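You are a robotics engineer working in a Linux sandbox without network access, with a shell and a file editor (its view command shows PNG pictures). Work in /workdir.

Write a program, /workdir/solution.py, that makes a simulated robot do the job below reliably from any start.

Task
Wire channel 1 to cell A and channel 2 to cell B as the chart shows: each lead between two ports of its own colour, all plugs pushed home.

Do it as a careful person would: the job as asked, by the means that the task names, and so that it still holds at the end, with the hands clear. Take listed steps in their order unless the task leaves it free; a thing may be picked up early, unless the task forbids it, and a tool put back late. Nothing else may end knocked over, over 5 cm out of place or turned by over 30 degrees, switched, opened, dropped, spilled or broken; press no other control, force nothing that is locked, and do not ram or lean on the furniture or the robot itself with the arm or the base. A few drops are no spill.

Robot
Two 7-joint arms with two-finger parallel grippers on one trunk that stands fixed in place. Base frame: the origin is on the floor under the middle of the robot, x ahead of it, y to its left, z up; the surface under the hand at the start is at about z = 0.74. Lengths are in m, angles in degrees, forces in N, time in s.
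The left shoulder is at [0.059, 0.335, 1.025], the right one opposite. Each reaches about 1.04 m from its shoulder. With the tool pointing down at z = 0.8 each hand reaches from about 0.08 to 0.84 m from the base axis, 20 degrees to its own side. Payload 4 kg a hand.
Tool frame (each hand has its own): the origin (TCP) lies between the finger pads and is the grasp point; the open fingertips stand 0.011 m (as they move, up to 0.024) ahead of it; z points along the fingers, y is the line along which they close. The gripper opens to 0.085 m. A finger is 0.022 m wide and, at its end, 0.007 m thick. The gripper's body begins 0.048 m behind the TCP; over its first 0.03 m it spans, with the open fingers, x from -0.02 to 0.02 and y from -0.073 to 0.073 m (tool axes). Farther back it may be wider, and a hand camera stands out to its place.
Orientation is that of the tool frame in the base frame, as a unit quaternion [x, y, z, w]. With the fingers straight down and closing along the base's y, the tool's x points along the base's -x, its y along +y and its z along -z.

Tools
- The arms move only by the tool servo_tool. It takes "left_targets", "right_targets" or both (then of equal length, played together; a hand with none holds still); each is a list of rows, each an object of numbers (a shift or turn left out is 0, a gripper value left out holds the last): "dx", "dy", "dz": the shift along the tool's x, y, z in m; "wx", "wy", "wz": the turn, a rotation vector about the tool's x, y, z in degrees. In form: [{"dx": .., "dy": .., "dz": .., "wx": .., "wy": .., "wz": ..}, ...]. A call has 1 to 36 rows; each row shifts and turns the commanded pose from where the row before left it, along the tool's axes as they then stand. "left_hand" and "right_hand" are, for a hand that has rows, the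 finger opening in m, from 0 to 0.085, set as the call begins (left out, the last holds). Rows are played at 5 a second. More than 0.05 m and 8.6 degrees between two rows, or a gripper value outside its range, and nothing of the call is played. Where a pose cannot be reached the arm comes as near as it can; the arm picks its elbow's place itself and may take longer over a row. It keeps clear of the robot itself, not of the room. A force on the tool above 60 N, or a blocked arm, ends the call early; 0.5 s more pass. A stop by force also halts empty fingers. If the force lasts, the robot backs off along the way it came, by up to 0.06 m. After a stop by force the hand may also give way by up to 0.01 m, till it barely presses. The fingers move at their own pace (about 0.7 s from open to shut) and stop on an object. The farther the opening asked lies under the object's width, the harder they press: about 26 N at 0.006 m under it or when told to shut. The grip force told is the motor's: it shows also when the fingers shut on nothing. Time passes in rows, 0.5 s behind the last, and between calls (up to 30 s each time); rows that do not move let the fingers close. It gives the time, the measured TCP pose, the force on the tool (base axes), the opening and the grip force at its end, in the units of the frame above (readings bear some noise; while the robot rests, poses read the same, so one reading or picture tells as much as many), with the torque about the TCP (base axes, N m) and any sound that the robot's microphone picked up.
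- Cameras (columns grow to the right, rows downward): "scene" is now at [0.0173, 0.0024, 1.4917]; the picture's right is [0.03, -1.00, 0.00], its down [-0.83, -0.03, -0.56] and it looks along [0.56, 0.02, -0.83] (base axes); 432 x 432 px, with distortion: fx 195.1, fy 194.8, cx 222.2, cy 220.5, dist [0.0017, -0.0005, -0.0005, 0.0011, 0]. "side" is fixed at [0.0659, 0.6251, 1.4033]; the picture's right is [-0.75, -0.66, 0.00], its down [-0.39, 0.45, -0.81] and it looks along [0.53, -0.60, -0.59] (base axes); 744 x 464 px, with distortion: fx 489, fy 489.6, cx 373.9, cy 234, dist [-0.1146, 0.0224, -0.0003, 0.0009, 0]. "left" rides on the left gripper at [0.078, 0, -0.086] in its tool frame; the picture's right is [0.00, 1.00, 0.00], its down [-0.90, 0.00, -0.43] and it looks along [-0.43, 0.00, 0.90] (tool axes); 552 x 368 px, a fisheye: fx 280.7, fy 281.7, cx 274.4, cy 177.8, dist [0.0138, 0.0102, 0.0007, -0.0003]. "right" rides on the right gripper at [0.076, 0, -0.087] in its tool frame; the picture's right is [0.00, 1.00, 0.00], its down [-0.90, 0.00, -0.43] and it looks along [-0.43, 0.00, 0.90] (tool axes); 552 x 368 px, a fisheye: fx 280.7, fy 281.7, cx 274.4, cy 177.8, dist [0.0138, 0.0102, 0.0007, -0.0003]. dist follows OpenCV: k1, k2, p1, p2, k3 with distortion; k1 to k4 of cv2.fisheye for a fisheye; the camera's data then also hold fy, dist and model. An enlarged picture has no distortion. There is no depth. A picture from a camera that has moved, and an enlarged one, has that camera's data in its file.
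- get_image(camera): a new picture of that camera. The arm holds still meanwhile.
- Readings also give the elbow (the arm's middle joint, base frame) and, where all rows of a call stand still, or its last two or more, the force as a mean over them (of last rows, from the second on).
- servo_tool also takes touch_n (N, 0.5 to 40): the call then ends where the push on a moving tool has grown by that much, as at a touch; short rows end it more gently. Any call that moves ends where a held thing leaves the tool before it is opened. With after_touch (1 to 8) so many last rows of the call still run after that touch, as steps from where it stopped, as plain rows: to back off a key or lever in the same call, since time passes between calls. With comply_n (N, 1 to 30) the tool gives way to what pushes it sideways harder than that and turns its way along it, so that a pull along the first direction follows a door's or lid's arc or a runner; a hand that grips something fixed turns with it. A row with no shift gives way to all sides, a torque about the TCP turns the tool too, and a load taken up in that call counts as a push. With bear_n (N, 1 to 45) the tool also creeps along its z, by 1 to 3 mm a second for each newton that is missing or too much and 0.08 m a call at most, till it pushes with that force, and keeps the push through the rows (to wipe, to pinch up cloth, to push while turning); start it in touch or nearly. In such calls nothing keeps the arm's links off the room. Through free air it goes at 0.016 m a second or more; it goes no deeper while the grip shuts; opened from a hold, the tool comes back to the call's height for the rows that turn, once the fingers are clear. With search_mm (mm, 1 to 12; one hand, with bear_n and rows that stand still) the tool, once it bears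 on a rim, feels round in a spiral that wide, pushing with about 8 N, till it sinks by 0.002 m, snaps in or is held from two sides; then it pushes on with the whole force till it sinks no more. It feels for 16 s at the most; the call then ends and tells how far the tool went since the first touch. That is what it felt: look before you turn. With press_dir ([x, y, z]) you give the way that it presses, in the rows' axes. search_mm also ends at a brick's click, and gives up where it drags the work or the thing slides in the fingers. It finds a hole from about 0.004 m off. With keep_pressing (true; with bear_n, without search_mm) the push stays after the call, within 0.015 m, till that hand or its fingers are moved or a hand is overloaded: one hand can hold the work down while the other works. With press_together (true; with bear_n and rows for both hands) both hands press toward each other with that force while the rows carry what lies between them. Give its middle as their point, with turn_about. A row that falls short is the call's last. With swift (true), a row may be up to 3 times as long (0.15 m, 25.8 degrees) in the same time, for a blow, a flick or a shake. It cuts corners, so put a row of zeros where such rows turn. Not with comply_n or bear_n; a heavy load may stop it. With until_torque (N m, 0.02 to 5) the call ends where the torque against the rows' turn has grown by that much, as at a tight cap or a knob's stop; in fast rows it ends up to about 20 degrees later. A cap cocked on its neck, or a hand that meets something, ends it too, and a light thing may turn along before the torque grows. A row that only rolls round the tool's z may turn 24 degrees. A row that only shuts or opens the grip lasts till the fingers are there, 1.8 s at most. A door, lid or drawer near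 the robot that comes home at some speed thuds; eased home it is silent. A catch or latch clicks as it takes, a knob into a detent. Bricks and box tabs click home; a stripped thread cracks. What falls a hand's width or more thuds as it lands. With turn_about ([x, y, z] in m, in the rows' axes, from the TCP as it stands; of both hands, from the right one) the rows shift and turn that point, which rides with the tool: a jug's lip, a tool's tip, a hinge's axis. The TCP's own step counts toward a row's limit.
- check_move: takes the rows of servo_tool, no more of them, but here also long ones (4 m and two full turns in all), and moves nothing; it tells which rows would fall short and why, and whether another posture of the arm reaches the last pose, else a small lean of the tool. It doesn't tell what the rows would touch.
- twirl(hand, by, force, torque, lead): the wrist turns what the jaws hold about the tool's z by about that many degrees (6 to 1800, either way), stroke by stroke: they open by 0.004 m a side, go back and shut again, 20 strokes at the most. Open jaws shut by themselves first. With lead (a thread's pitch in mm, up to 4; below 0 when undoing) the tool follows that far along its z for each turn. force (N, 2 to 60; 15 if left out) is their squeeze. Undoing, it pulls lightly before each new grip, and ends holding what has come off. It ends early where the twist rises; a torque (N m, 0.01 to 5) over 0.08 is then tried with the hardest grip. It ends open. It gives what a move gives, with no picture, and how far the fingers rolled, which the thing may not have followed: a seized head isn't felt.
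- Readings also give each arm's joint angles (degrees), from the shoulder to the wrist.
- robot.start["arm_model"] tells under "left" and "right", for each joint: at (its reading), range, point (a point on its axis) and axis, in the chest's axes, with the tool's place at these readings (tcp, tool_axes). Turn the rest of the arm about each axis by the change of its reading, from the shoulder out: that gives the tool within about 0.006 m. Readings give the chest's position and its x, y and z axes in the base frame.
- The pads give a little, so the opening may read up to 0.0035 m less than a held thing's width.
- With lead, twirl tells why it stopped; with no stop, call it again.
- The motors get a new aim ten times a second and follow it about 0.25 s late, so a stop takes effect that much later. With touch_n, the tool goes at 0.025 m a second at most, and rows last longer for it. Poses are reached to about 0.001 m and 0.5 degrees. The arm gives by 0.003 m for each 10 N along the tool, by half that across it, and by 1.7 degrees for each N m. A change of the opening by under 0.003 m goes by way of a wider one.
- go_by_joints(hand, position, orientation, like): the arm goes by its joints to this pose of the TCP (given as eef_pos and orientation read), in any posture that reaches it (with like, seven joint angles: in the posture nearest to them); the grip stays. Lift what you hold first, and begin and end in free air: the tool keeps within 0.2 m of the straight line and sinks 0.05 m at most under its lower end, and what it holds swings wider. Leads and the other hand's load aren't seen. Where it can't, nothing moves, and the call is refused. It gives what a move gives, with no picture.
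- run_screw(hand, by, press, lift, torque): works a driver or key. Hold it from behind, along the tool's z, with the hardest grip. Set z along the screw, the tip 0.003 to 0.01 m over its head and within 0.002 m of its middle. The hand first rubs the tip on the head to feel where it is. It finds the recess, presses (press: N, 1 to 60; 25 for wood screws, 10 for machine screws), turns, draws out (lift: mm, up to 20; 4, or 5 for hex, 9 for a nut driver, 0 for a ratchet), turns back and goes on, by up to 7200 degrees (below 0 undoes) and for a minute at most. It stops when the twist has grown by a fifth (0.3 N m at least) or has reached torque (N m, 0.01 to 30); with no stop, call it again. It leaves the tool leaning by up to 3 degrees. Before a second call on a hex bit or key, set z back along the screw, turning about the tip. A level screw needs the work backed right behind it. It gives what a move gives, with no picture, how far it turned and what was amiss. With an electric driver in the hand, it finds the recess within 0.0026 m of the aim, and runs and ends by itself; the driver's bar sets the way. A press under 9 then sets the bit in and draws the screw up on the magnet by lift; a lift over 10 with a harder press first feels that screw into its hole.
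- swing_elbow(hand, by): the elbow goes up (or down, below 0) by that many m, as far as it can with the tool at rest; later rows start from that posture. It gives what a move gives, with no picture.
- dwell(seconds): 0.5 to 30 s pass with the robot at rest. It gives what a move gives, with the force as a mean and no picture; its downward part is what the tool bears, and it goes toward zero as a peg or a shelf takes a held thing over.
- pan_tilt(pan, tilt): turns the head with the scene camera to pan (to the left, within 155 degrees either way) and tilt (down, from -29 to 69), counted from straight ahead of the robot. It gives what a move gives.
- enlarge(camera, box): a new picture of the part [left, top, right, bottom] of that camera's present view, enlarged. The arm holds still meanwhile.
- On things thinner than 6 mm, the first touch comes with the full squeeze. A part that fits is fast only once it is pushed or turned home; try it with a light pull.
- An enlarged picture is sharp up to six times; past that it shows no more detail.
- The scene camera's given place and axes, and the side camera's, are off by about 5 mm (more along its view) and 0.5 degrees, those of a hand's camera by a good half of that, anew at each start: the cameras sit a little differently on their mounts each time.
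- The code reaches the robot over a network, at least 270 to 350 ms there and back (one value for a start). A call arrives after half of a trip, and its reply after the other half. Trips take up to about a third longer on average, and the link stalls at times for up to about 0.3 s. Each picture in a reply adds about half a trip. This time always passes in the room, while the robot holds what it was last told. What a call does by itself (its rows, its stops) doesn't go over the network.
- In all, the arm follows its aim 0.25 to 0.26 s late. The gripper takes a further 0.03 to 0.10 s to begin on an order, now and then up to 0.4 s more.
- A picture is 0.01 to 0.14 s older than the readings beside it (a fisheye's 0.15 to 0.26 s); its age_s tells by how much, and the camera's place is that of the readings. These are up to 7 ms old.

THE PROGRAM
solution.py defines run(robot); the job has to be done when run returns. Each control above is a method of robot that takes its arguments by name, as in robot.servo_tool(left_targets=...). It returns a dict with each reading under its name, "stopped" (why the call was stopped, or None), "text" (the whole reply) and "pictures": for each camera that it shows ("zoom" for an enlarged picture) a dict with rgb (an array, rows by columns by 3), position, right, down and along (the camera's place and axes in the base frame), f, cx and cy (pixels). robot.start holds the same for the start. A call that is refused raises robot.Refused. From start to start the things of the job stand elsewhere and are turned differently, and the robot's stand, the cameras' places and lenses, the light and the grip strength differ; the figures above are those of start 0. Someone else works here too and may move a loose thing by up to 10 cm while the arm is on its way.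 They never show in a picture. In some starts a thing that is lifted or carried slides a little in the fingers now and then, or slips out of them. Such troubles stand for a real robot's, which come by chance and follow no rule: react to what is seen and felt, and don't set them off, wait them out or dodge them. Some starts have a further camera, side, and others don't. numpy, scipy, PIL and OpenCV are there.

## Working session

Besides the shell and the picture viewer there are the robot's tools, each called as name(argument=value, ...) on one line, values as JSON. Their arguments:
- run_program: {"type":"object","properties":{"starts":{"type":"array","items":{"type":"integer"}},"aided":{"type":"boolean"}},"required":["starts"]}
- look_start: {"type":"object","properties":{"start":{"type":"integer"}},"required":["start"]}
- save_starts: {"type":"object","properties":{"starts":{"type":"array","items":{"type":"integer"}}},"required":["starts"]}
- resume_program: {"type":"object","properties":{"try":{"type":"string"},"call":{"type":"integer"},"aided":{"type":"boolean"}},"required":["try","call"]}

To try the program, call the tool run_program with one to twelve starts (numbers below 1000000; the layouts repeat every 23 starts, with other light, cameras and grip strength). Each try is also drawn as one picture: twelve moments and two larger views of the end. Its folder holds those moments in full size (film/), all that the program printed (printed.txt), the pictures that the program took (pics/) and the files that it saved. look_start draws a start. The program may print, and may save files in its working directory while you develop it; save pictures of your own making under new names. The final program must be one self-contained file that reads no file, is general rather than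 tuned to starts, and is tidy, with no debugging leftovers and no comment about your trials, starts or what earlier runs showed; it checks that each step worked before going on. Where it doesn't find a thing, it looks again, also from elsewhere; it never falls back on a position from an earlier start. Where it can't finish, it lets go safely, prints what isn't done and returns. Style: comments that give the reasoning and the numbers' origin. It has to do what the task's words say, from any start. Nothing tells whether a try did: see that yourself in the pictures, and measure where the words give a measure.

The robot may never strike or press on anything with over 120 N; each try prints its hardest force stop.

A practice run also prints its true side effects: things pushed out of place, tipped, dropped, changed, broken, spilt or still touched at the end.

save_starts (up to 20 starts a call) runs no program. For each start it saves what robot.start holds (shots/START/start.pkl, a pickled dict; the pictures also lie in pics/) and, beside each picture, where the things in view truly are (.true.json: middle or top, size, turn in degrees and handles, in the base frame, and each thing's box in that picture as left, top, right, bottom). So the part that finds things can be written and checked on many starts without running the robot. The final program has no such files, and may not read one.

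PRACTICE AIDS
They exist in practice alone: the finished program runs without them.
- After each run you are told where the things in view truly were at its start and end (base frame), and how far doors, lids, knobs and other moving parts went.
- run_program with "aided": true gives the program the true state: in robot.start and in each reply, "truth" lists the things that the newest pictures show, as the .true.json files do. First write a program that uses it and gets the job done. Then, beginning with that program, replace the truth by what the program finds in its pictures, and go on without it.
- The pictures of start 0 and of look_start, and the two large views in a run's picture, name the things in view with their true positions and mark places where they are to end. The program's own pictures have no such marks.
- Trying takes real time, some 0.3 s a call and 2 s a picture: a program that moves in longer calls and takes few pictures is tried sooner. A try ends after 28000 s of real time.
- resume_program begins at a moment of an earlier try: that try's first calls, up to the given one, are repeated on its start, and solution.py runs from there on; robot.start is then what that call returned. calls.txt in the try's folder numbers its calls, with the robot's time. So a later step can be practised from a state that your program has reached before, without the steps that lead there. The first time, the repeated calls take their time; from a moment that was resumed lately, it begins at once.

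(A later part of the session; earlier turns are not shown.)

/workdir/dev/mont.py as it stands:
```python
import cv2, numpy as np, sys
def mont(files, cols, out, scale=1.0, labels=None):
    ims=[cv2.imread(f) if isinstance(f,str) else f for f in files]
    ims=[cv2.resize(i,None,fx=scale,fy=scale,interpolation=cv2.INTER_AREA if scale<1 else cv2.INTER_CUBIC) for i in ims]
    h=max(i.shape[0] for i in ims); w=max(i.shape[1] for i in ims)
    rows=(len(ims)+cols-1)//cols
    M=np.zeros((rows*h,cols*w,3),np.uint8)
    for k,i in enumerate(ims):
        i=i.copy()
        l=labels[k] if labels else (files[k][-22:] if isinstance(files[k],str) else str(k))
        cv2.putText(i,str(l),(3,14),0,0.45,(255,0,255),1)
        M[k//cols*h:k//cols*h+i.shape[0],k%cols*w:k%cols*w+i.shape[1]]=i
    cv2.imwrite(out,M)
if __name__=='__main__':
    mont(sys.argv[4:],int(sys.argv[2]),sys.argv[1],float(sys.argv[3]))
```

View /workdir/dev/m.png

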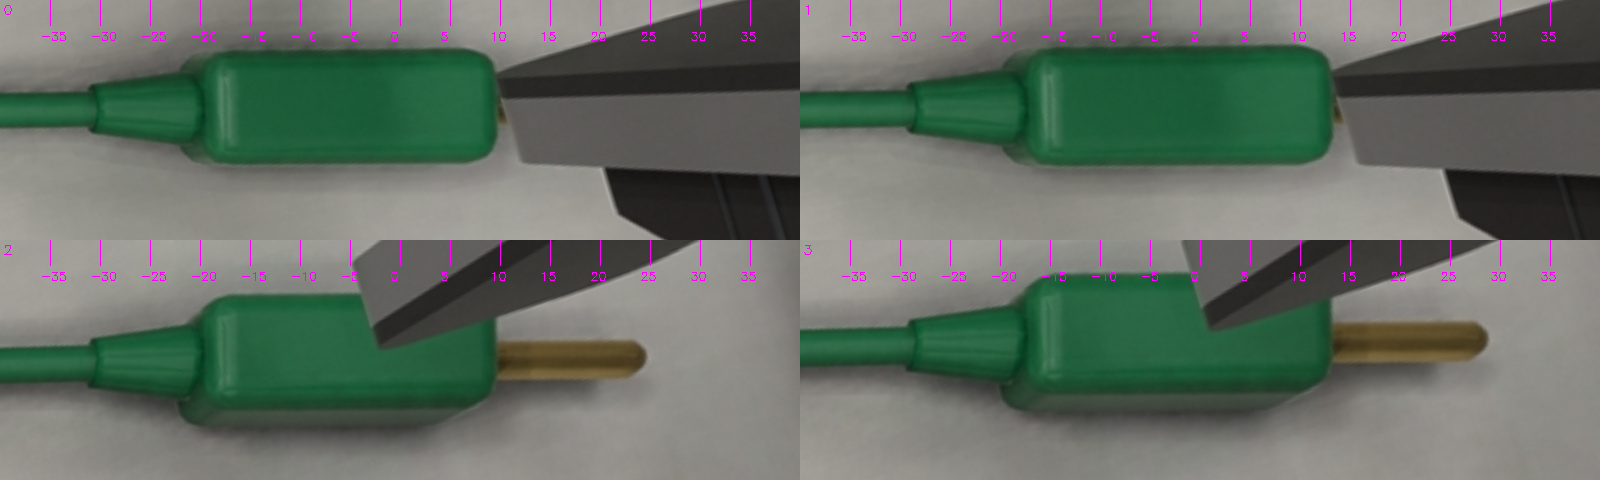

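```bash
cd /workdir/dev; ls -la; cat p1_base.py
```

```text
total 7348
drwxr-xr-x 2 agent agent    4096 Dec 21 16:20 .
drwxr-xr-x 7 agent agent    4096 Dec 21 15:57 ..
-rw-r--r-- 1 agent agent    2046 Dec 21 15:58 cam.py
-rw-r--r-- 1 agent agent     972 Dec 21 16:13 gather.py
-rw-r--r-- 1 agent agent    1811 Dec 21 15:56 lib0.py
-rw-r--r-- 1 agent agent     253 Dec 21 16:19 load.py
-rw-r--r-- 1 agent agent  566048 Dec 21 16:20 m.png
-rw-r--r-- 1 agent agent 3161608 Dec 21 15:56 m2.png
-rw-r--r-- 1 agent agent 3631985 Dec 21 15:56 m3.png
-rw-r--r-- 1 agent agent     804 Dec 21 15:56 mont.py
-rw-r--r-- 1 agent agent    9408 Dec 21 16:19 p1_base.py
-rw-r--r-- 1 agent agent    8552 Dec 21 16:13 p2_ports.py
-rw-r--r-- 1 agent agent   16542 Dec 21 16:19 p3_scene.py
-rw-r--r-- 1 agent agent   49916 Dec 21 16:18 prof
-rw-r--r-- 1 agent agent     808 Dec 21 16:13 rec.py
-rw-r--r-- 1 agent agent    1641 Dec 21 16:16 replay.py
-rw-r--r-- 1 agent agent     968 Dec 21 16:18 t2.py
-rw-r--r-- 1 agent agent     713 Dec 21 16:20 t3.py
-rw-r--r-- 1 agent agent    2273 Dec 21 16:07 t_ba.py
-rw-r--r-- 1 agent agent    1377 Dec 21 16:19 t_dims.py
-rw-r--r-- 1 agent agent     906 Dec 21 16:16 t_scene.py
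"""Wires channel 1 to cell A and channel 2 to cell B with six banana patch leads.

The chart joins WE to WE (red), RE to RE (green) and CE to CE (yellow). Seen from the robot the
ports stand in one row: cell A, channel 1, channel 2, cell B. The left hand serves the left six
ports and the right hand the right six.

The program measures the ports, and with them how each hand camera sits on its mount. Then, for
every plug, it surveys the table anew in stereo, follows the cables to see which plugs belong
together, chooses a plug and a free grasp, and feels the plug into its port until it snaps home.
Lengths are in metres, angles in degrees, forces in newtons.
"""
import itertools
from dataclasses import dataclass, field

import cv2
import numpy as np
from scipy.optimize import least_squares
from scipy.spatial.transform import Rotation

HANDS = ("left", "right")
SIDE = {"left": 1, "right": -1}
UP = np.array([0.0, 0.0, 1.0])

# The equipment, measured in close pictures.
TABLE_Z = 0.74
PORT_Z = TABLE_Z + 0.045
BOX_TOP_Z = TABLE_Z + 0.097
CELL_TOP_Z = TABLE_Z + 0.135
RING_RADIUS = 0.009
PORT_PITCH = 0.042
# Middles of the four port triples, to the left of the row's middle; only a guide for finding them.
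TRIPLE_OFFSETS = np.array([0.2325, 0.0755, -0.0755, -0.2325])
PLUG_WIDTH = 0.012
BODY_LENGTH = 0.030
PIN_LENGTH = 0.016
SLEEVE_LENGTH = 0.011
CABLE_RADIUS = 0.0018
CABLE_LENGTH = 0.345
# From the middle of a plug's body to the tip of its pin, and back to where its cable starts.
TIP_AHEAD = BODY_LENGTH / 2 + PIN_LENGTH
TAIL_BEHIND = BODY_LENGTH / 2 + SLEEVE_LENGTH

# After white balance: hue, its tolerance, and the saturation of a pixel that the colour half
# covers on the pale bench. Brass pins count as yellow.
HUES = {"red": (1, 17, 0.30), "green": (145, 30, 0.18), "yellow": (45, 13, 0.32)}
COLOURS = tuple(HUES)

# The hand: nominal camera place in the tool frame, its lean from the tool's z, and how far the
# nearly shut fingertips stand ahead of the TCP.
CAMERA_IN_TOOL = np.array([0.077, 0.0, -0.0866])
CAMERA_LEAN = 25.5
FINGER_AHEAD = 0.024
FINGER_WIDTH = 0.022
WIDE_OPEN = 0.085

# Parts of a hand camera's picture. Enlarged pictures are sharper and free of distortion.
WIDE_BOX = [96, 0, 456, 240]
HOVER_BOX = [176, 50, 376, 250]
GRIP_BOX = [211, 160, 341, 290]


def unit(vector):
    return vector / np.linalg.norm(vector, axis=-1, keepdims=True)


def rot(axis, degrees):
    return Rotation.from_euler(axis, degrees, degrees=True).as_matrix()


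def heading(yaw):
    return np.array([np.cos(np.radians(yaw)), np.sin(np.radians(yaw)), 0.0])


def yaw_of(direction):
    return float(np.degrees(np.arctan2(direction[1], direction[0])))


def wrap(degrees):
    return (degrees + 180) % 360 - 180


def tool_axes(yaw, tilt):
    """The tool pointing down, leant by `tilt` so that the fingers point a little toward `yaw`."""
    return rot("z", yaw) @ rot("y", 180 - tilt)


def camera_pose(place, axes):
    """The tool pose that puts the hand camera at `place`."""
    return place - axes @ CAMERA_IN_TOOL, axes


class GiveUp(Exception):
    """The job cannot go on; the message says why."""


# ------------------------------------------------------------------------------------ pictures

class View:
    """An enlarged picture of a hand camera: pinhole geometry and colour classes."""

    def __init__(self, picture, white, mount):
        rgb = np.asarray(picture["rgb"], np.float32)
        self.focal = float(picture["f"])
        self.centre = np.array([picture["cx"], picture["cy"]], float)
        self.told_origin = np.array(picture["position"], float)
        told = np.array([picture["right"], picture["down"], picture["along"]], float).T
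        self.told_axes = Rotation.from_matrix(told).as_matrix()
        self.remount(mount)

        if white is None:
            # The bench is the brightest grey thing in a wide picture, so it shows the colour cast.
            darkest = rgb.min(axis=2)
            white = np.median(rgb[darkest >= np.percentile(darkest, 80)], axis=0)
        self.white = white
        balanced = cv2.GaussianBlur(rgb, (0, 0), 0.6) / white
        hue, saturation, self.value = cv2.split(cv2.cvtColor(balanced, cv2.COLOR_RGB2HSV))
        self.chroma = saturation * self.value
        # Dark pixels have a noisy hue, so a colour also needs some chroma.
        lit = np.clip((self.chroma - 0.04) / 0.04, 0, 1)
        self.cover = {colour: lit * (np.abs(wrap(hue - middle)) < spread) * np.clip(saturation / half - 0.5, 0, 1)
                      for colour, (middle, spread, half) in HUES.items()}

    def remount(self, mount):
        """Corrects the told pose by a shift and a rotation vector, both in the camera's axes."""
        self.origin = self.told_origin + self.told_axes @ mount[:3]
        self.axes = self.told_axes @ Rotation.from_rotvec(mount[3:]).as_matrix()

    def project(self, points):
        local = (points - self.origin) @ self.axes
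        return local[..., :2] / np.maximum(local[..., 2:], 1e-3) * self.focal + self.centre

    def scale(self, point):
        """Pixels per metre at a point."""
        return self.focal / max((point - self.origin) @ self.axes[:, 2], 1e-3)

    def ray(self, pixel):
        return unit(self.axes @ np.append((pixel - self.centre) / self.focal, 1.0))

    def shows(self, point, margin=0):
        pixel = self.project(point)
        return bool(np.all(pixel > margin) and np.all(pixel < np.array(self.value.shape[::-1]) - margin))

    def rectify(self, image, corner, right, down, size):
        """Resamples `image` on the world grid corner + column * right + row * down."""
        lens = np.array([[self.focal, 0, self.centre[0]], [0, self.focal, self.centre[1]], [0, 0, 1]])
        homography = lens @ self.axes.T @ np.column_stack([right, down, corner - self.origin])
        return cv2.warpPerspective(image, homography, size, flags=cv2.INTER_LINEAR | cv2.WARP_INVERSE_MAP)


# -------------------------------------------------------------------------------------- motion

def rows_along(pose, waypoints, counts):
    """Servo rows that lead from `pose` through the waypoints, each leg in `count` equal rows."""
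    place, axes = pose
    rows = []
    for (goal, goal_axes), count in zip(waypoints, counts):
        shift = (goal - place) / count
        turn = Rotation.from_matrix(axes.T @ goal_axes).as_rotvec(degrees=True) / count
        for _ in range(count):
            values = np.concatenate([axes.T @ shift, turn])
            rows.append(dict(zip(("dx", "dy", "dz", "wx", "wy", "wz"), map(float, values))))
            axes = axes @ Rotation.from_rotvec(turn, degrees=True).as_matrix()
        place = goal
    return rows


def row_counts(pose, waypoints, step):
    """Rows needed for each leg; 7 degrees a row stays under the servo's limit of 8.6."""
    counts = []
    for (place, axes), (goal, goal_axes) in zip([pose] + waypoints, waypoints):
        angle = np.degrees(Rotation.from_matrix(axes.T @ goal_axes).magnitude())
        counts.append(int(max(1, np.ceil(np.linalg.norm(goal - place) / step), np.ceil(angle / 7))))
    return counts


class Rig:
    """The robot's hands and their cameras."""

    STILL = {"dx": 0.0}
    MOST_ROWS = 36

    def __init__(self, robot):
        self.robot = robot
        self.reading = robot.start
        self.white = dict.fromkeys(HANDS)
        self.mount = {hand: np.zeros(6) for hand in HANDS}

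    def pose(self, hand):
        return (np.array(self.reading[hand + "_eef_pos"]),
                Rotation.from_quat(self.reading[hand + "_orientation"]).as_matrix())

    def force(self, hand):
        return np.array(self.reading[hand + "_wrist_force"])

    def opening(self, hand):
        return self.reading[hand + "_gripper_width"]

    def servo(self, rows, **options):
        """Plays rows ({hand: rows}), in several calls if need be. False if it was stopped."""
        for first in range(0, len(next(iter(rows.values()))), self.MOST_ROWS):
            targets = {hand + "_targets": part[first:first + self.MOST_ROWS] for hand, part in rows.items()}
            self.reading = self.robot.servo_tool(**targets, **options)
            if self.reading["stopped"]:
                return False
        return True

    def move(self, paths, step=0.04, grip=None, rest=1, **options):
        """Leads hands through waypoints ({hand: [(place, axes), ...]}, of equal number) together."""
        counts = np.max([row_counts(self.pose(hand), path, step) for hand, path in paths.items()], axis=0)
        rows = {hand: rows_along(self.pose(hand), path, counts) + [self.STILL] * rest
                for hand, path in paths.items()}
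        if grip is not None:
            options.update({hand + "_hand": grip for hand in paths})
        return self.servo(rows, **options)

    def settle(self, hand, goal, within):
        """Joint friction leaves a move up to 2 mm short; small extra moves take that out."""
        for _ in range(3):
            if np.linalg.norm(self.pose(hand)[0] - goal[0]) > within:
                self.move({hand: [goal]})

    def grip(self, hand, opening):
        self.servo({hand: [self.STILL] * 3}, **{hand + "_hand": opening})

    def look(self, hand, box):
        picture = self.robot.enlarge(camera=hand, box=box)["pictures"]["zoom"]
        view = View(picture, self.white[hand], self.mount[hand])
        self.white[hand] = view.white
        return view
```

```bash
cd /workdir/dev; cat p2_ports.py
```

```text
# --------------------------------------------------------------------------------------- ports

@dataclass(eq=False)
class Port:
    name: str
    hand: str
    colour: str
    place: np.ndarray
    inward: np.ndarray


@dataclass
class Row:
    """The line of the ports: its middle and the direction into the boxes."""
    middle: np.ndarray
    yaw: float

    def at(self, before, left, z):
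        """The point that lies `before` the boxes' faces and `left` of the row's middle."""
        place = self.middle - before * heading(self.yaw) + left * heading(self.yaw + 90)
        return np.array([place[0], place[1], z])

    def before(self, points):
        return (self.middle - points) @ heading(self.yaw)

    def left(self, points):
        return (points - self.middle) @ heading(self.yaw + 90)

    def rest_pose(self, hand):
        """High up and out to the hand's own side, clear of the other hand's work."""
        return self.at(0.18, 0.42 * SIDE[hand], TABLE_Z + 0.29), tool_axes(self.yaw, 0)


def triple(middle, yaw):
    """The three ports about a middle one, from left to right."""
    return middle + np.outer([PORT_PITCH, 0, -PORT_PITCH], heading(yaw + 90))


def ring_blobs(view):
    """Places at port height of coloured blobs that have a ring's size and a dark surround."""
    places = []
    for colour in COLOURS:
        count, labels, stats, centres = cv2.connectedComponentsWithStats(np.uint8(view.cover[colour] > 0.5))
        for label in range(1, count):
            left, top, wide, high, area = stats[label]
            ray = view.ray(centres[label])
            if ray[2] > -0.15:
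                continue
            place = view.origin + ray * (PORT_Z - view.origin[2]) / ray[2]
            across = 2 * RING_RADIUS * view.scale(place)
            around = np.s_[max(top - 4, 0):top + high + 4, max(left - 4, 0):left + wide + 4]
            if (0.65 * across < max(wide, high) < 1.6 * across and area > 0.2 * across ** 2
                    and np.median(view.value[around][labels[around] != label]) < 0.6):
                places.append(place)
    return places


def fit_row(blobs):
    """The row of twelve ports that explains most blobs, and about how many ports it meets."""
    offsets = np.add.outer(TRIPLE_OFFSETS, [PORT_PITCH, 0, -PORT_PITCH]).ravel()
    best = (None, 0.0)
    for first, second in itertools.combinations(blobs, 2):
        span = first - second
        if np.linalg.norm(span) < 0.15 or abs(span[0]) > abs(span[1]):
            continue
        left = unit(span) * np.sign(span[1])
        for offset in offsets:
            ports = first + np.outer(offsets - offset, left)
            miss = np.linalg.norm(ports[:, None] - np.array(blobs), axis=2).min(axis=1)
            met = np.maximum(0, 1 - (miss / 0.018) ** 2).sum()
            if met > best[1]:
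                best = (Row(ports.mean(axis=0), yaw_of(left) - 90), met)
    return best


def find_row(rig):
    """Looks ahead with both hands, then from other places, until the row is plain."""
    blobs = []
    for ahead, aside, tilt in ((0.50, 0.17, 25), (0.56, 0.25, 22), (0.44, 0.15, 12), (0.50, 0.36, 25)):
        rig.move({hand: [(np.array([ahead, aside * SIDE[hand], TABLE_Z + 0.30]), tool_axes(0, tilt))]
                  for hand in HANDS}, grip=WIDE_OPEN, rest=2)
        for hand in HANDS:
            blobs += ring_blobs(rig.look(hand, WIDE_BOX))
        row, met = fit_row(blobs)
        # Half the row, shifted onto the other half, meets up to nine ports; so ask for more.
        if met > 9.5:
            return row
    raise GiveUp("the row of ports was not found")


def ring_in(view, guess, yaw):
    """Colour and pixel of the ring near `guess`, from its outline on the box's face, or None."""
    reach, grain = 0.022, 0.0004
    size = int(2 * reach / grain)
    right, down = grain * heading(yaw - 90), -grain * UP
    corner = guess - size / 2 * (right + down)
    chroma = view.rectify(view.chroma, corner, right, down, (size, size))
    for colour in COLOURS:
        mask = view.rectify(view.cover[colour], corner, right, down, (size, size)) > 0.5
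        if mask.sum() * grain ** 2 < RING_RADIUS ** 2:
            continue
        # Reflections on the glossy face have the rings' hues but are much dimmer.
        mask &= chroma > 0.55 * np.percentile(chroma[mask], 75)
        for outline in cv2.findContours(np.uint8(mask), cv2.RETR_EXTERNAL, cv2.CHAIN_APPROX_NONE)[0]:
            if len(outline) < 60:
                continue
            (column, line), diameters, _ = cv2.fitEllipse(outline)
            radii = np.array(diameters) * grain / 2
            fill = cv2.contourArea(outline) * grain ** 2 / (np.pi * radii.prod())
            if np.abs(radii - RING_RADIUS).max() < 0.0013 and abs(fill - 1) < 0.03:
                return colour, view.project(corner + column * right + line * down)
    return None


def adjust(views, middles, yaw):
    """Fits the camera's mounting error and two port triples to the rings seen in `views`.

    Returns the mounting error, the triples' middles, the row's yaw, the colours seen at each of
    the six ports and the mean miss in pixels.
    """
    guesses = np.concatenate([triple(middle, yaw) for middle in middles])
    seen = [(view, index, *ring) for view in views for index, guess in enumerate(guesses)
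            if (ring := ring_in(view, guess, yaw))]

    def misses(x):
        for view in views:
            view.remount(x[:6])
        ports = np.concatenate([triple(np.append(xy, PORT_Z), x[10]) for xy in x[6:10].reshape(2, 2)])
        # The mount is told to about 3 mm and 0.3 degrees, a ring found to about 0.2 pixels.
        return np.concatenate([view.project(ports[index]) - pixel for view, index, _, pixel in seen]
                              + [0.2 * x[:3] / 0.003, 0.2 * x[3:6] / 0.005])

    fit = least_squares(misses, np.concatenate([np.zeros(6), middles[:, :2].ravel(), [yaw]]),
                        x_scale=[0.001] * 10 + [0.1], loss="soft_l1", f_scale=0.4)
    colours = [[colour for _, at, colour, _ in seen if at == index] for index in range(6)]
    middles = np.column_stack([fit.x[6:10].reshape(2, 2), [PORT_Z] * 2])
    return fit.x[:6], middles, fit.x[10], colours, np.abs(misses(fit.x)).mean()


def measure_ports(rig, row, hand):
    """Finds the hand's six ports and calibrates its camera on them.

    The told camera pose is several millimetres off, more than a pin has room in its hole. That
    error turns with the hand while the ports stay put, so views from several sides separate them.
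    """
    names = ("cell A", "channel 1") if hand == "left" else ("channel 2", "cell B")
    offsets = TRIPLE_OFFSETS[:2] if hand == "left" else TRIPLE_OFFSETS[2:]
    middles, yaw = np.array([row.at(0, offset, PORT_Z) for offset in offsets]), row.yaw
    other = HANDS[hand == "left"]
    # Turn of the hand, its tilt, and the camera's elevation and distance as seen from the ports.
    stands = [(0, 10, 58, 0.27), (-28, 25, 44, 0.24), (0, 42, 28, 0.22), (28, 25, 44, 0.24),
              (14, 35, 36, 0.22), (-14, 18, 50, 0.23), (-18, 38, 32, 0.23)]
    views = []
    for turn, tilt, elevation, distance in stands:
        back = UP * np.sin(np.radians(elevation)) - heading(yaw + turn) * np.cos(np.radians(elevation))
        stand = camera_pose(middles.mean(axis=0) + distance * back, tool_axes(yaw + turn, tilt))
        rig.move({hand: [stand], other: [row.rest_pose(other)]}, rest=2)
        views.append(rig.look(hand, WIDE_BOX))
        if len(views) < 4:
            continue
        # The second pass looks for the rings again where the first one put them.
        for _ in range(2):
            rig.mount[hand], middles, yaw, seen, miss = adjust(views, middles, yaw)
        colours = [max(COLOURS, key=votes.count) for votes in seen]
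        if (miss < 0.4 and sum(map(len, seen)) >= 18 and all(seen)
                and set(colours[:3]) == set(colours[3:]) == set(COLOURS)):
            places = np.concatenate([triple(middle, yaw) for middle in middles])
            return [Port(f"{colour} port of {names[index // 3]}", hand, colour, place, heading(yaw))
                    for index, (colour, place) in enumerate(zip(colours, places))]
    raise GiveUp(f"the ports of {names[0]} and {names[1]} could not be measured")


def find_ports(rig):
    row = find_row(rig)
    ports = [port for hand in HANDS for port in measure_ports(rig, row, hand)]
    middle = np.mean([port.place for port in ports], axis=0)
    return Row(middle, yaw_of(ports[0].place - ports[-1].place) - 90), ports
```

```bash
cd /workdir/dev; cat p3_scene.py
```

```text
# --------------------------------------------------------------------------------------- plugs

@dataclass(eq=False)
class Plug:
    """`place` is the middle of the body; the axes' x runs along the pin."""
    colour: str
    place: np.ndarray
    axes: np.ndarray
    misfit: float = 0.0
    port: Port = None
    cable: np.ndarray = None
    partner: "Plug" = None

    @property
    def yaw(self):
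        return yaw_of(self.axes[:, 0])

    def along(self, distance):
        return self.place + np.multiply.outer(distance, self.axes[:, 0])


def plug_axes(yaw, pitch=0.0, roll=0.0):
    return Rotation.from_euler("ZYX", [yaw, pitch, roll], degrees=True).as_matrix()


# The parts of a plug, each the convex hull of some balls: (centres, radii).
EDGE_RADIUS = 0.0018
BODY = (np.array(list(itertools.product((-1, 1), repeat=3)))
        * (np.array([BODY_LENGTH, PLUG_WIDTH, PLUG_WIDTH]) / 2 - EDGE_RADIUS), np.full(8, EDGE_RADIUS))
SLEEVE = (np.array([[-BODY_LENGTH / 2, 0, 0], [0.001 - TAIL_BEHIND, 0, 0]]), np.array([0.0036, 0.0024]))
STUB = (np.array([[-TAIL_BEHIND, 0, 0], [-TAIL_BEHIND - 0.012, 0, 0]]), np.full(2, CABLE_RADIUS))
PIN = (np.array([[BODY_LENGTH / 2, 0, 0], [TIP_AHEAD - 0.002, 0, 0]]), np.full(2, 0.002))
COMPASS = np.array([heading(angle)[:2] for angle in range(0, 360, 30)])
LYING_GIVE = (0.005, 0.005, 0.008, 15, 6, 10)


def outside(view, pixels, part, place, axes):
    """How far pixels (columns of x, y, 1) lie outside the outline of a part; below 0 inside it."""
    centres = place + part[0] @ axes.T
    spots = view.project(centres)
    radii = part[1] * view.focal / np.maximum((centres - view.origin) @ view.axes[:, 2], 1e-3)
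    corners = spots[cv2.convexHull(np.float32(spots), returnPoints=False).ravel()]
    edges = unit(np.roll(corners, 1, axis=0) - corners + 1e-9)[:, ::-1] * [1, -1]
    normals = np.concatenate([edges, -edges, COMPASS])
    lines = np.column_stack([normals, -(normals @ spots.T + radii).max(axis=1)])
    return (np.float32(lines) @ pixels).max(axis=0)


class Outline:
    """The pixels round a plug in one view, for comparing with the outline that a pose gives."""

    def __init__(self, view, plug, margin):
        self.view = view
        scale = view.scale(plug.place)
        spots = view.project(plug.along(np.array([-TAIL_BEHIND, TIP_AHEAD])))
        # About 0.8 mm between samples is as fine as the fit needs, whatever the picture's scale.
        self.stride = max(1, int(round(0.0008 * scale)))
        reach = (margin + PLUG_WIDTH) * scale
        low = np.maximum(spots.min(axis=0) - reach, 0).astype(int)
        high = np.minimum(spots.max(axis=0) + reach, view.value.shape[::-1]).astype(int)
        pixels = np.mgrid[low[0]:high[0]:self.stride, low[1]:high[1]:self.stride, 1:2].reshape(3, -1)
        near = np.min([outside(view, pixels, part, plug.place, plug.axes) for part in (BODY, SLEEVE, PIN)], axis=0)
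        pixels = pixels[:, near < margin * scale]
        self.pixels, at = np.ascontiguousarray(pixels, np.float32), (pixels[1], pixels[0])
        self.own = view.cover[plug.colour][at]
        self.others = sum(view.cover[colour][at] for colour in COLOURS if colour != plug.colour)
        self.brass = view.cover["yellow"][at]
        self.yellow = plug.colour == "yellow"

    def misses(self, place, axes):
        def inside(*parts):
            gap = np.min([outside(self.view, self.pixels, part, place, axes) for part in parts], axis=0)
            return np.clip(0.5 - gap / (2.0 * self.stride), 0, 1)

        plastic, pin = inside(BODY, SLEEVE, STUB), inside(PIN)
        pin = np.minimum(pin, 1 - plastic)
        # Another colour may be a cable lying across the plug, so it says nothing either way.
        body_miss = (plastic + pin * self.yellow - self.own) * (1 - self.others)
        pin_miss = 0 * pin if self.yellow else pin * (1 - self.brass - self.own)
        return np.concatenate([body_miss, pin_miss])


def fit_plug(views, guess, give, margin=0.005):
    """Moves `guess` until its outline matches the views.

    `give` is how far it may plausibly move: along and about its own x, y, z (metres, degrees).
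    The result's misfit is the mismatched area as a share of the body's.
    """
    outlines = [Outline(view, guess, margin) for view in views]
    give = np.array(give, float)
    free = give > 0

    def posed(x):
        change = np.zeros(6)
        change[free] = x * give[free]
        return (guess.place + guess.axes @ change[:3],
                guess.axes @ Rotation.from_rotvec(change[3:], degrees=True).as_matrix())

    def misses(x):
        return np.concatenate([outline.misses(*posed(x)) for outline in outlines] + [x])

    def slopes(x):
        here = misses(x)
        return np.column_stack([(misses(x + step) - here) / 0.02 for step in 0.02 * np.eye(len(x))])

    fit = least_squares(misses, np.zeros(free.sum()), slopes, max_nfev=10, ftol=0.01)
    area = sum(BODY_LENGTH * PLUG_WIDTH * (line.view.scale(guess.place) / line.stride) ** 2 for line in outlines)
    return Plug(guess.colour, *posed(fit.x), misfit=float(np.sum(fit.fun[:-len(fit.x)] ** 2) / area))


def plug_pattern(yaw, grain):
    """A plug seen from above on a map whose rows run back and whose columns run to the right.

    Its product with a colour's map is 1 on a clean plug and under 0.4 on cables.
    """
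    reach = int(0.045 / grain)
    back, right = np.mgrid[-reach:reach + 1, -reach:reach + 1] * grain
    cos, sin = heading(yaw)[:2]
    along, across = -back * cos - right * sin, np.abs(back * sin - right * cos)
    lengthwise = np.abs(along) < BODY_LENGTH / 2
    zones = ((0.9, lengthwise & (across < PLUG_WIDTH / 2)),
             (0.1, (along < -BODY_LENGTH / 2) & (along > -0.042) & (across < CABLE_RADIUS)),
             (-0.3, lengthwise & (np.abs(across - 0.009) < 0.002)),
             (-0.2, (np.abs(np.abs(along) - 0.021) < 0.004) & (np.abs(across - 0.006) < 0.002)))
    return np.float32(sum(weight * zone / zone.sum() for weight, zone in zones))


# --------------------------------------------------------------------------------------- scene

class Scene:
    """What lies in front of the boxes: coloured voxels, the plugs, and the cables that join them."""

    GRAIN = 0.00125
    DEPTH, HALF_WIDTH = 0.38, 0.45
    # The layers start under the bench, so that the middle of a lying cable's smear is its height.
    LAYERS = np.arange(TABLE_Z - 0.009, TABLE_Z + 0.075, 0.003)

    def __init__(self, row, views, seated):
        """`seated` lists the ports into which a plug has been pushed."""
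        self.row, self.views = row, views
        self.carve()
        self.plugs = [plug for port in seated if (plug := self.plug_in(port))]
        for colour in COLOURS:
            self.find_loose(colour)
            self.pair(colour)

    def cell(self, points):
        """(row, column) on the maps."""
        return np.stack([self.row.before(points), self.HALF_WIDTH - self.row.left(points)], -1) / self.GRAIN

    def point(self, line, column, z):
        return self.row.at(line * self.GRAIN, self.HALF_WIDTH - column * self.GRAIN, z)

    def read(self, image, points):
        cells = np.clip(np.rint(self.cell(points)).astype(int), 0, np.array(image.shape) - 1)
        return image[cells[..., 0], cells[..., 1]]

    def carve(self):
        """Keeps the voxels that two views see in one colour and no view sees as bare."""
        size = (int(2 * self.HALF_WIDTH / self.GRAIN), int(self.DEPTH / self.GRAIN))
        right, back = self.GRAIN * heading(self.row.yaw - 90), -self.GRAIN * heading(self.row.yaw)
        evidence = []
        for view in self.views:
            covers = [view.cover[colour] for colour in COLOURS]
            bare = np.clip(1 - sum(covers), 0, 1)
            # From 4.5 degrees under the camera's axis on, dark things may be its own fingers.
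            fingers = np.s_[int(view.centre[1] + 0.08 * view.focal):]
            bare[fingers] *= view.value[fingers] > 0.6
            evidence.append(np.uint8(np.dstack(covers + [bare]) * 32))
        voxels = []
        for z in self.LAYERS:
            votes = sum(view.rectify(image, self.point(0, 0, z), right, back, size)
                        for view, image in zip(self.views, evidence)).transpose(2, 0, 1)
            most = votes[:3].max(axis=0)
            voxels.append((votes[:3] == most) & (most > 48) & (votes[3] < 8 + most // 4))
        voxels = np.array(voxels)
        # The rings on the faces are not things on the bench.
        voxels[:, :, :int(0.004 / self.GRAIN)] = False
        counts = voxels.sum(axis=0)
        heights = np.einsum("z,zcrk->crk", np.float32(self.LAYERS), voxels) / np.maximum(counts, 1)
        self.maps = dict(zip(COLOURS, np.float32(counts > 0)))
        self.heights = dict(zip(COLOURS, np.maximum(heights, TABLE_Z + CABLE_RADIUS)))

    def views_of(self, place):
        """The three views that look most nearly straight down on a place."""
        views = [view for view in self.views if view.shows(place, 20)]
        return sorted(views, key=lambda view: np.linalg.norm((view.origin - place)[:2]))[:3]

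    def plug_in(self, port):
        """The plug that stands in a port, or None if it has come out."""
        home = Plug(port.colour, port.place - BODY_LENGTH / 2 * port.inward, plug_axes(yaw_of(port.inward)), port=port)
        body = home.along(np.linspace(-0.02, 0.008, 15))
        there = self.read(self.heights[port.colour], body) > PORT_Z - 0.018
        return home if there.mean() > 0.4 else None

    def find_loose(self, colour):
        own = self.maps[colour].copy()
        for plug in self.plugs:
            if plug.port and plug.colour == colour:
                self.blank(own, plug, 0.009)
        # A cable of another colour may cover part of a plug: count it as half.
        image = np.maximum(own, 0.5 * np.max([self.maps[other] for other in COLOURS if other != colour], axis=0))
        yaws = np.arange(0, 360, 10)
        patterns = np.array([plug_pattern(yaw, self.GRAIN) for yaw in yaws])
        reach = patterns.shape[1] // 2
        cells = np.argwhere(cv2.blur(own, (7, 7)) > 0.62)
        windows = np.lib.stride_tricks.sliding_window_view(np.pad(image, reach), patterns.shape[1:])
        scores = np.concatenate([np.tensordot(windows[part[:, 0], part[:, 1]], patterns, axes=([1, 2], [1, 2]))
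                                 for part in np.array_split(cells, 1 + len(cells) // 1000)])
        loose = 4 - sum(plug.colour == colour for plug in self.plugs)
        found = []
        for _ in range(loose + 5):
            if not scores.size or scores.max() < 0.45 or sum(plug.misfit < 0.15 for plug in found) == loose:
                break
            index, turn = np.unravel_index(scores.argmax(), scores.shape)
            line, column = cells[index]
            z = np.median(self.heights[colour][max(line - 2, 0):line + 3, max(column - 2, 0):column + 3])
            guess = Plug(colour, self.point(line, column, max(z, TABLE_Z + PLUG_WIDTH / 2)),
                         plug_axes(self.row.yaw + yaws[turn]))
            plug = self.fit_either_way(guess)
            if plug.misfit < 0.5 and all(np.linalg.norm(plug.place - other.place) > 0.011 for other in found):
                found.append(plug)
            untried = np.ones(own.shape, np.float32)
            self.blank(untried, plug, 0.008)
            self.blank(untried, guess, 0.004)
            scores[untried[cells[:, 0], cells[:, 1]] == 0] = 0
        self.plugs += sorted(found, key=lambda plug: plug.misfit)[:loose]

    def fit_either_way(self, guess):
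        """The map hardly tells a plug's front from its back; the pin and sleeve in the views do."""
        views = self.views_of(guess.place)
        if len(views) < 2:
            return Plug(guess.colour, guess.place, guess.axes, misfit=np.inf)
        fits = []
        for flip in (0, 180):
            fits.append(fit_plug(views, Plug(guess.colour, guess.place, plug_axes(guess.yaw + flip)), LYING_GIVE))
            if fits[0].misfit < 0.1:
                break
        return min(fits, key=lambda fit: fit.misfit)

    def blank(self, image, plug, radius):
        """Clears a plug from a map."""
        ends = np.rint(self.cell(plug.along(np.array([-0.018, 0.018])))).astype(int)[:, ::-1]
        cv2.line(image, tuple(map(int, ends[0])), tuple(map(int, ends[1])), 0, int(2 * radius / self.GRAIN))

    def pair(self, colour):
        """Joins the plugs of one colour two and two, by the cables that run between them."""
        plugs = [plug for plug in self.plugs if plug.colour == colour]
        own = self.maps[colour].copy()
        for plug in plugs:
            self.blank(own, plug, 0.006)
        gap = cv2.distanceTransform(np.uint8(own == 0), cv2.DIST_L2, 3) * self.GRAIN
        covered = np.max(list(self.maps.values()), axis=0) > 0
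        # Cost of a step: none on the cable's middle, a little where something else may hide it.
        cost = np.minimum(0.2 * (1 - cv2.blur(own, (3, 3))) + np.minimum(gap / 0.003, 1.5), np.where(covered, 0.5, 9))
        routes = {}
        for plug in plugs:
            for other, route in self.follow(plug, [other for other in plugs if other is not plug], cost).items():
                routes[plug, other] = route
        best = (0.0, ())
        for order in itertools.permutations(plugs):
            pairs = [pair for pair in zip(order[::2], order[1::2]) if pair in routes and routes[pair][0] < 30]
            gain = sum(30 - routes[pair][0] for pair in pairs)
            if gain > best[0]:
                best = (gain, pairs)
        for first, second in best[1]:
            cable = routes[first, second][1]
            seen = self.read(self.maps[colour], cable) > 0
            steps = np.arange(len(cable))
            if seen.any():
                cable[:, 2] = np.interp(steps, steps[seen], self.read(self.heights[colour], cable[seen]))
            first.partner, first.cable, second.partner, second.cable = second, cable, first, cable[::-1]

    def follow(self, plug, others, cost):
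        """Beam search along the cable. For each plug that it reaches: (cost, points on the way)."""
        step = 0.005
        turns = np.radians([0, -5, 5, -11, 11, -20, 20, -32, 32])
        paths = plug.along(np.array([[-TAIL_BEHIND]]))
        angles, costs = np.radians([plug.yaw + 180]), np.zeros(1)
        routes = {}
        for count in range(1, int(1.12 * CABLE_LENGTH / step)):
            parents = np.repeat(np.arange(len(paths)), len(turns))
            angles = np.add.outer(angles, turns).ravel()
            ways = np.column_stack([np.cos(angles), np.sin(angles), 0 * angles])
            ends = paths[parents, -1] + step * ways
            # Cables bend gently, so at a crossing the straight way on is the cheap one.
            costs = np.add.outer(costs, 2.5 * turns ** 2).ravel() + self.read(cost, ends)
            order = np.argsort(costs)
            states = np.column_stack([ends[order, :2] / 0.002, angles[order] / 0.12]).round()
            keep = order[np.sort(np.unique(states, axis=0, return_index=True)[1])[:300]]
            paths = np.concatenate([paths[parents[keep]], ends[keep, None]], axis=1)
            angles, costs, ways = angles[keep], costs[keep], ways[keep]
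            for other in others:
                miss = np.linalg.norm((paths[:, -1] - other.along(-TAIL_BEHIND))[:, :2], axis=1)
                # Seen from above a cable that rises to a port is up to a tenth shorter.
                total = costs + (max(abs(count * step / CABLE_LENGTH - 0.98) - 0.05, 0) / 0.03) ** 2
                total = np.where((miss < step) & (ways @ other.axes[:, 0] > 0.6), total, np.inf)
                if total.min() < routes.get(other, (np.inf,))[0]:
                    routes[other] = (total.min(), paths[total.argmin()].copy())
        return routes


def survey_views(rig, row):
    """Three views with each hand, set in a triangle so that cables of any direction get a height."""
    views = []
    for before, left in ((0.21, 0.08), (0.11, 0.0), (0.21, -0.08)):
        z = TABLE_Z + 0.36
        # The ports come just above the fingertips, which leaves the rest of the picture to the bench.
        tilt = np.degrees(np.arctan2(before, z - PORT_Z)) - CAMERA_LEAN - 3
        axes = rot("z", row.yaw) @ rot("x", -100 * left) @ tool_axes(0, tilt)
        rig.move({hand: [camera_pose(row.at(before, 0.16 * SIDE[hand] + left, z), axes)] for hand in HANDS},
                 grip=WIDE_OPEN, rest=2)
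        views += [rig.look(hand, WIDE_BOX) for hand in HANDS]
    return views
```

```bash
cd /workdir/dev; cat load.py replay.py rec.py gather.py t_scene.py; ls ../runs
```

```text
from replay import *
import types
from mont import mont
np.set_printoptions(linewidth=200,suppress=True)
S=types.ModuleType('S'); sys.modules['S']=S; exec(compile(''.join(open(f).read() for f in sorted(glob.glob('p[0-9]_*.py'))),'S','exec'),S.__dict__)
import pickle,cv2,numpy as np,glob,time,sys
class End(Exception): pass
class Replay:
    Refused=RuntimeError
    def __init__(s,d):
        s.start,s.log=pickle.load(open(d+'/log.pkl','rb')); s.i=0
    def out(s,i):
        o=dict(s.log[i][2])
        o['pictures']={c:{k:(cv2.imdecode(v,1) if k=='rgb' else v) for k,v in p.items()} for c,p in o.get('pictures',{}).items()}
        return o
    def __getattr__(s,name):
        def call(**kw):
            if s.i>=len(s.log) or s.log[s.i][0]!=name: raise End(f'{s.i} {name}')
            s.i+=1; return s.out(s.i-1)
        return call
    def truth(s,i0,i1):
        T={}
        for l in s.log[i0:i1]:
            for t in l[2].get('truth') or []:
                if 'plug' in t['name']: T[tuple(t['centre'])]=t
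        return list(T.values())
BGR={'red':(40,40,220),'green':(60,160,30),'yellow':(30,190,230)}
def draw(S,sc,k=1.5):
    im=np.full(sc.maps['red'].shape+(3,),235,np.uint8)
    H=np.zeros(im.shape[:2])
    for c in sc.maps:
        m=(sc.maps[c]>0)&(sc.heights[c]>=H); H[m]=sc.heights[c][m]
        im[m]=np.clip(np.array(BGR[c])*(1-np.clip((sc.heights[c][m,None]-0.745)/0.09,0,0.6)),0,255)
    im=cv2.resize(im,None,fx=k,fy=k,interpolation=cv2.INTER_NEAREST)
    px=lambda p:((sc.cell(p)[...,::-1]+0.5)*k).astype(np.int32)
    for p in sc.plugs:
        q=p.place+np.array([[.015,.006,0],[.031,0,0],[.015,-.006,0],[-.015,-.006,0],[-.015,.006,0]])@p.axes.T
        cv2.polylines(im,[px(q)],True,(255,0,0) if p.port is None else (255,0,255),1)
        if p.cable is not None:
            for u in px(p.cable[::2]): cv2.circle(im,tuple(map(int,u)),1,(0,0,0),-1)
    return im


_plain_run = run


def run(robot):
    import pickle, time
    log = []

    class Rec:
        start = robot.start
        Refused = robot.Refused

        def __getattr__(self, name):
            def call(**kw):
                t0 = time.process_time()
                out = getattr(robot, name)(**kw)
                small = dict(out)
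                if "pictures" in small:
                    small["pictures"] = {c: {k: (cv2.imencode(".png", np.asarray(v))[1] if k == "rgb" else v) for k, v in p.items()} for c, p in out["pictures"].items()}
                log.append((name, kw, small, t0))
                return out
            return call
    try:
        _plain_run(Rec())
    finally:
        pickle.dump(({k: v for k, v in robot.start.items() if k != "pictures"}, log), open("log.pkl", "wb"))
def survey_views(rig,row):
    views=[]
    for before,left in ((0.21,0.08),(0.11,0.0),(0.21,-0.08)):
        z=TABLE_Z+0.36
        tilt=np.degrees(np.arctan2(before,z-PORT_Z))-CAMERA_LEAN-3
        axes=rot('z',row.yaw)@rot('x',-100*left)@tool_axes(0,tilt)
        rig.move({h:[camera_pose(row.at(before,0.16*SIDE[h]+left,z),axes)] for h in HANDS},grip=WIDE_OPEN,rest=2)
        views+=[rig.look(h,WIDE_BOX) for h in HANDS]
    return views
def run(robot):
    rig=Rig(robot); row,ports=find_ports(rig)
    print(row.middle.round(4),round(row.yaw,2),[ (rig.mount[h][:3]*1000).round(1) for h in HANDS],rig.reading['t'])
    survey_views(rig,row)
    if row.middle[1]>0.04 and row.middle[0]<0.63:
        for w in ([(row.at(0.1,0.1,0.77),tool_axes(-120,20))],[(row.at(0.3,0.3,0.77),tool_axes(0,30))],[(row.at(0.1,0.1,0.77),tool_axes(0,20))]):
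            o=robot.check_move(left_targets=rows_along(rig.pose('left'),w,[1])); print({k:v for k,v in o.items() if k!='truth'})
from replay import *
import types
S=types.ModuleType('S'); sys.modules['S']=S; exec(''.join(open(f).read() for f in ('p1_base.py','p2_ports.py','p3_scene.py')),S.__dict__)
ims=[]
for d in sorted(glob.glob('../runs/007_*')):
    r=Replay(d); rig=S.Rig(r); row,ports=S.find_ports(rig); i0=r.i
    V=S.survey_views(rig,row); t=time.time(); sc=S.Scene(row,V,[]); dt=time.time()-t
    E=[]
    for t in r.truth(i0,r.i):
        p=min(sc.plugs,key=lambda p:np.linalg.norm(p.along(0.0025)-t['centre']))
        E.append(np.r_[p.axes.T@(p.along(0.0025)-t['centre'])*1000,S.wrap(p.yaw-t['yaw']-90)])
    E=np.array(E)
    print(d[-8:],'%.1fs'%dt,len(sc.plugs),'mean',E.mean(0).round(1),'max',np.abs(E).max(0).round(1),'misfit',np.round([p.misfit for p in sc.plugs],2),'len',[len(p.cable) if p.cable is not None else None for p in sc.plugs])
    ims.append(draw(S,sc,1.25))
from mont import mont
mont(ims,2,'m.png')
003_start0
004_start0
005_start0
006_start0
006_start10
006_start15
006_start17
006_start20
006_start7
007_start0
007_start17
007_start18
007_start20
007_start7
007_start8
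```

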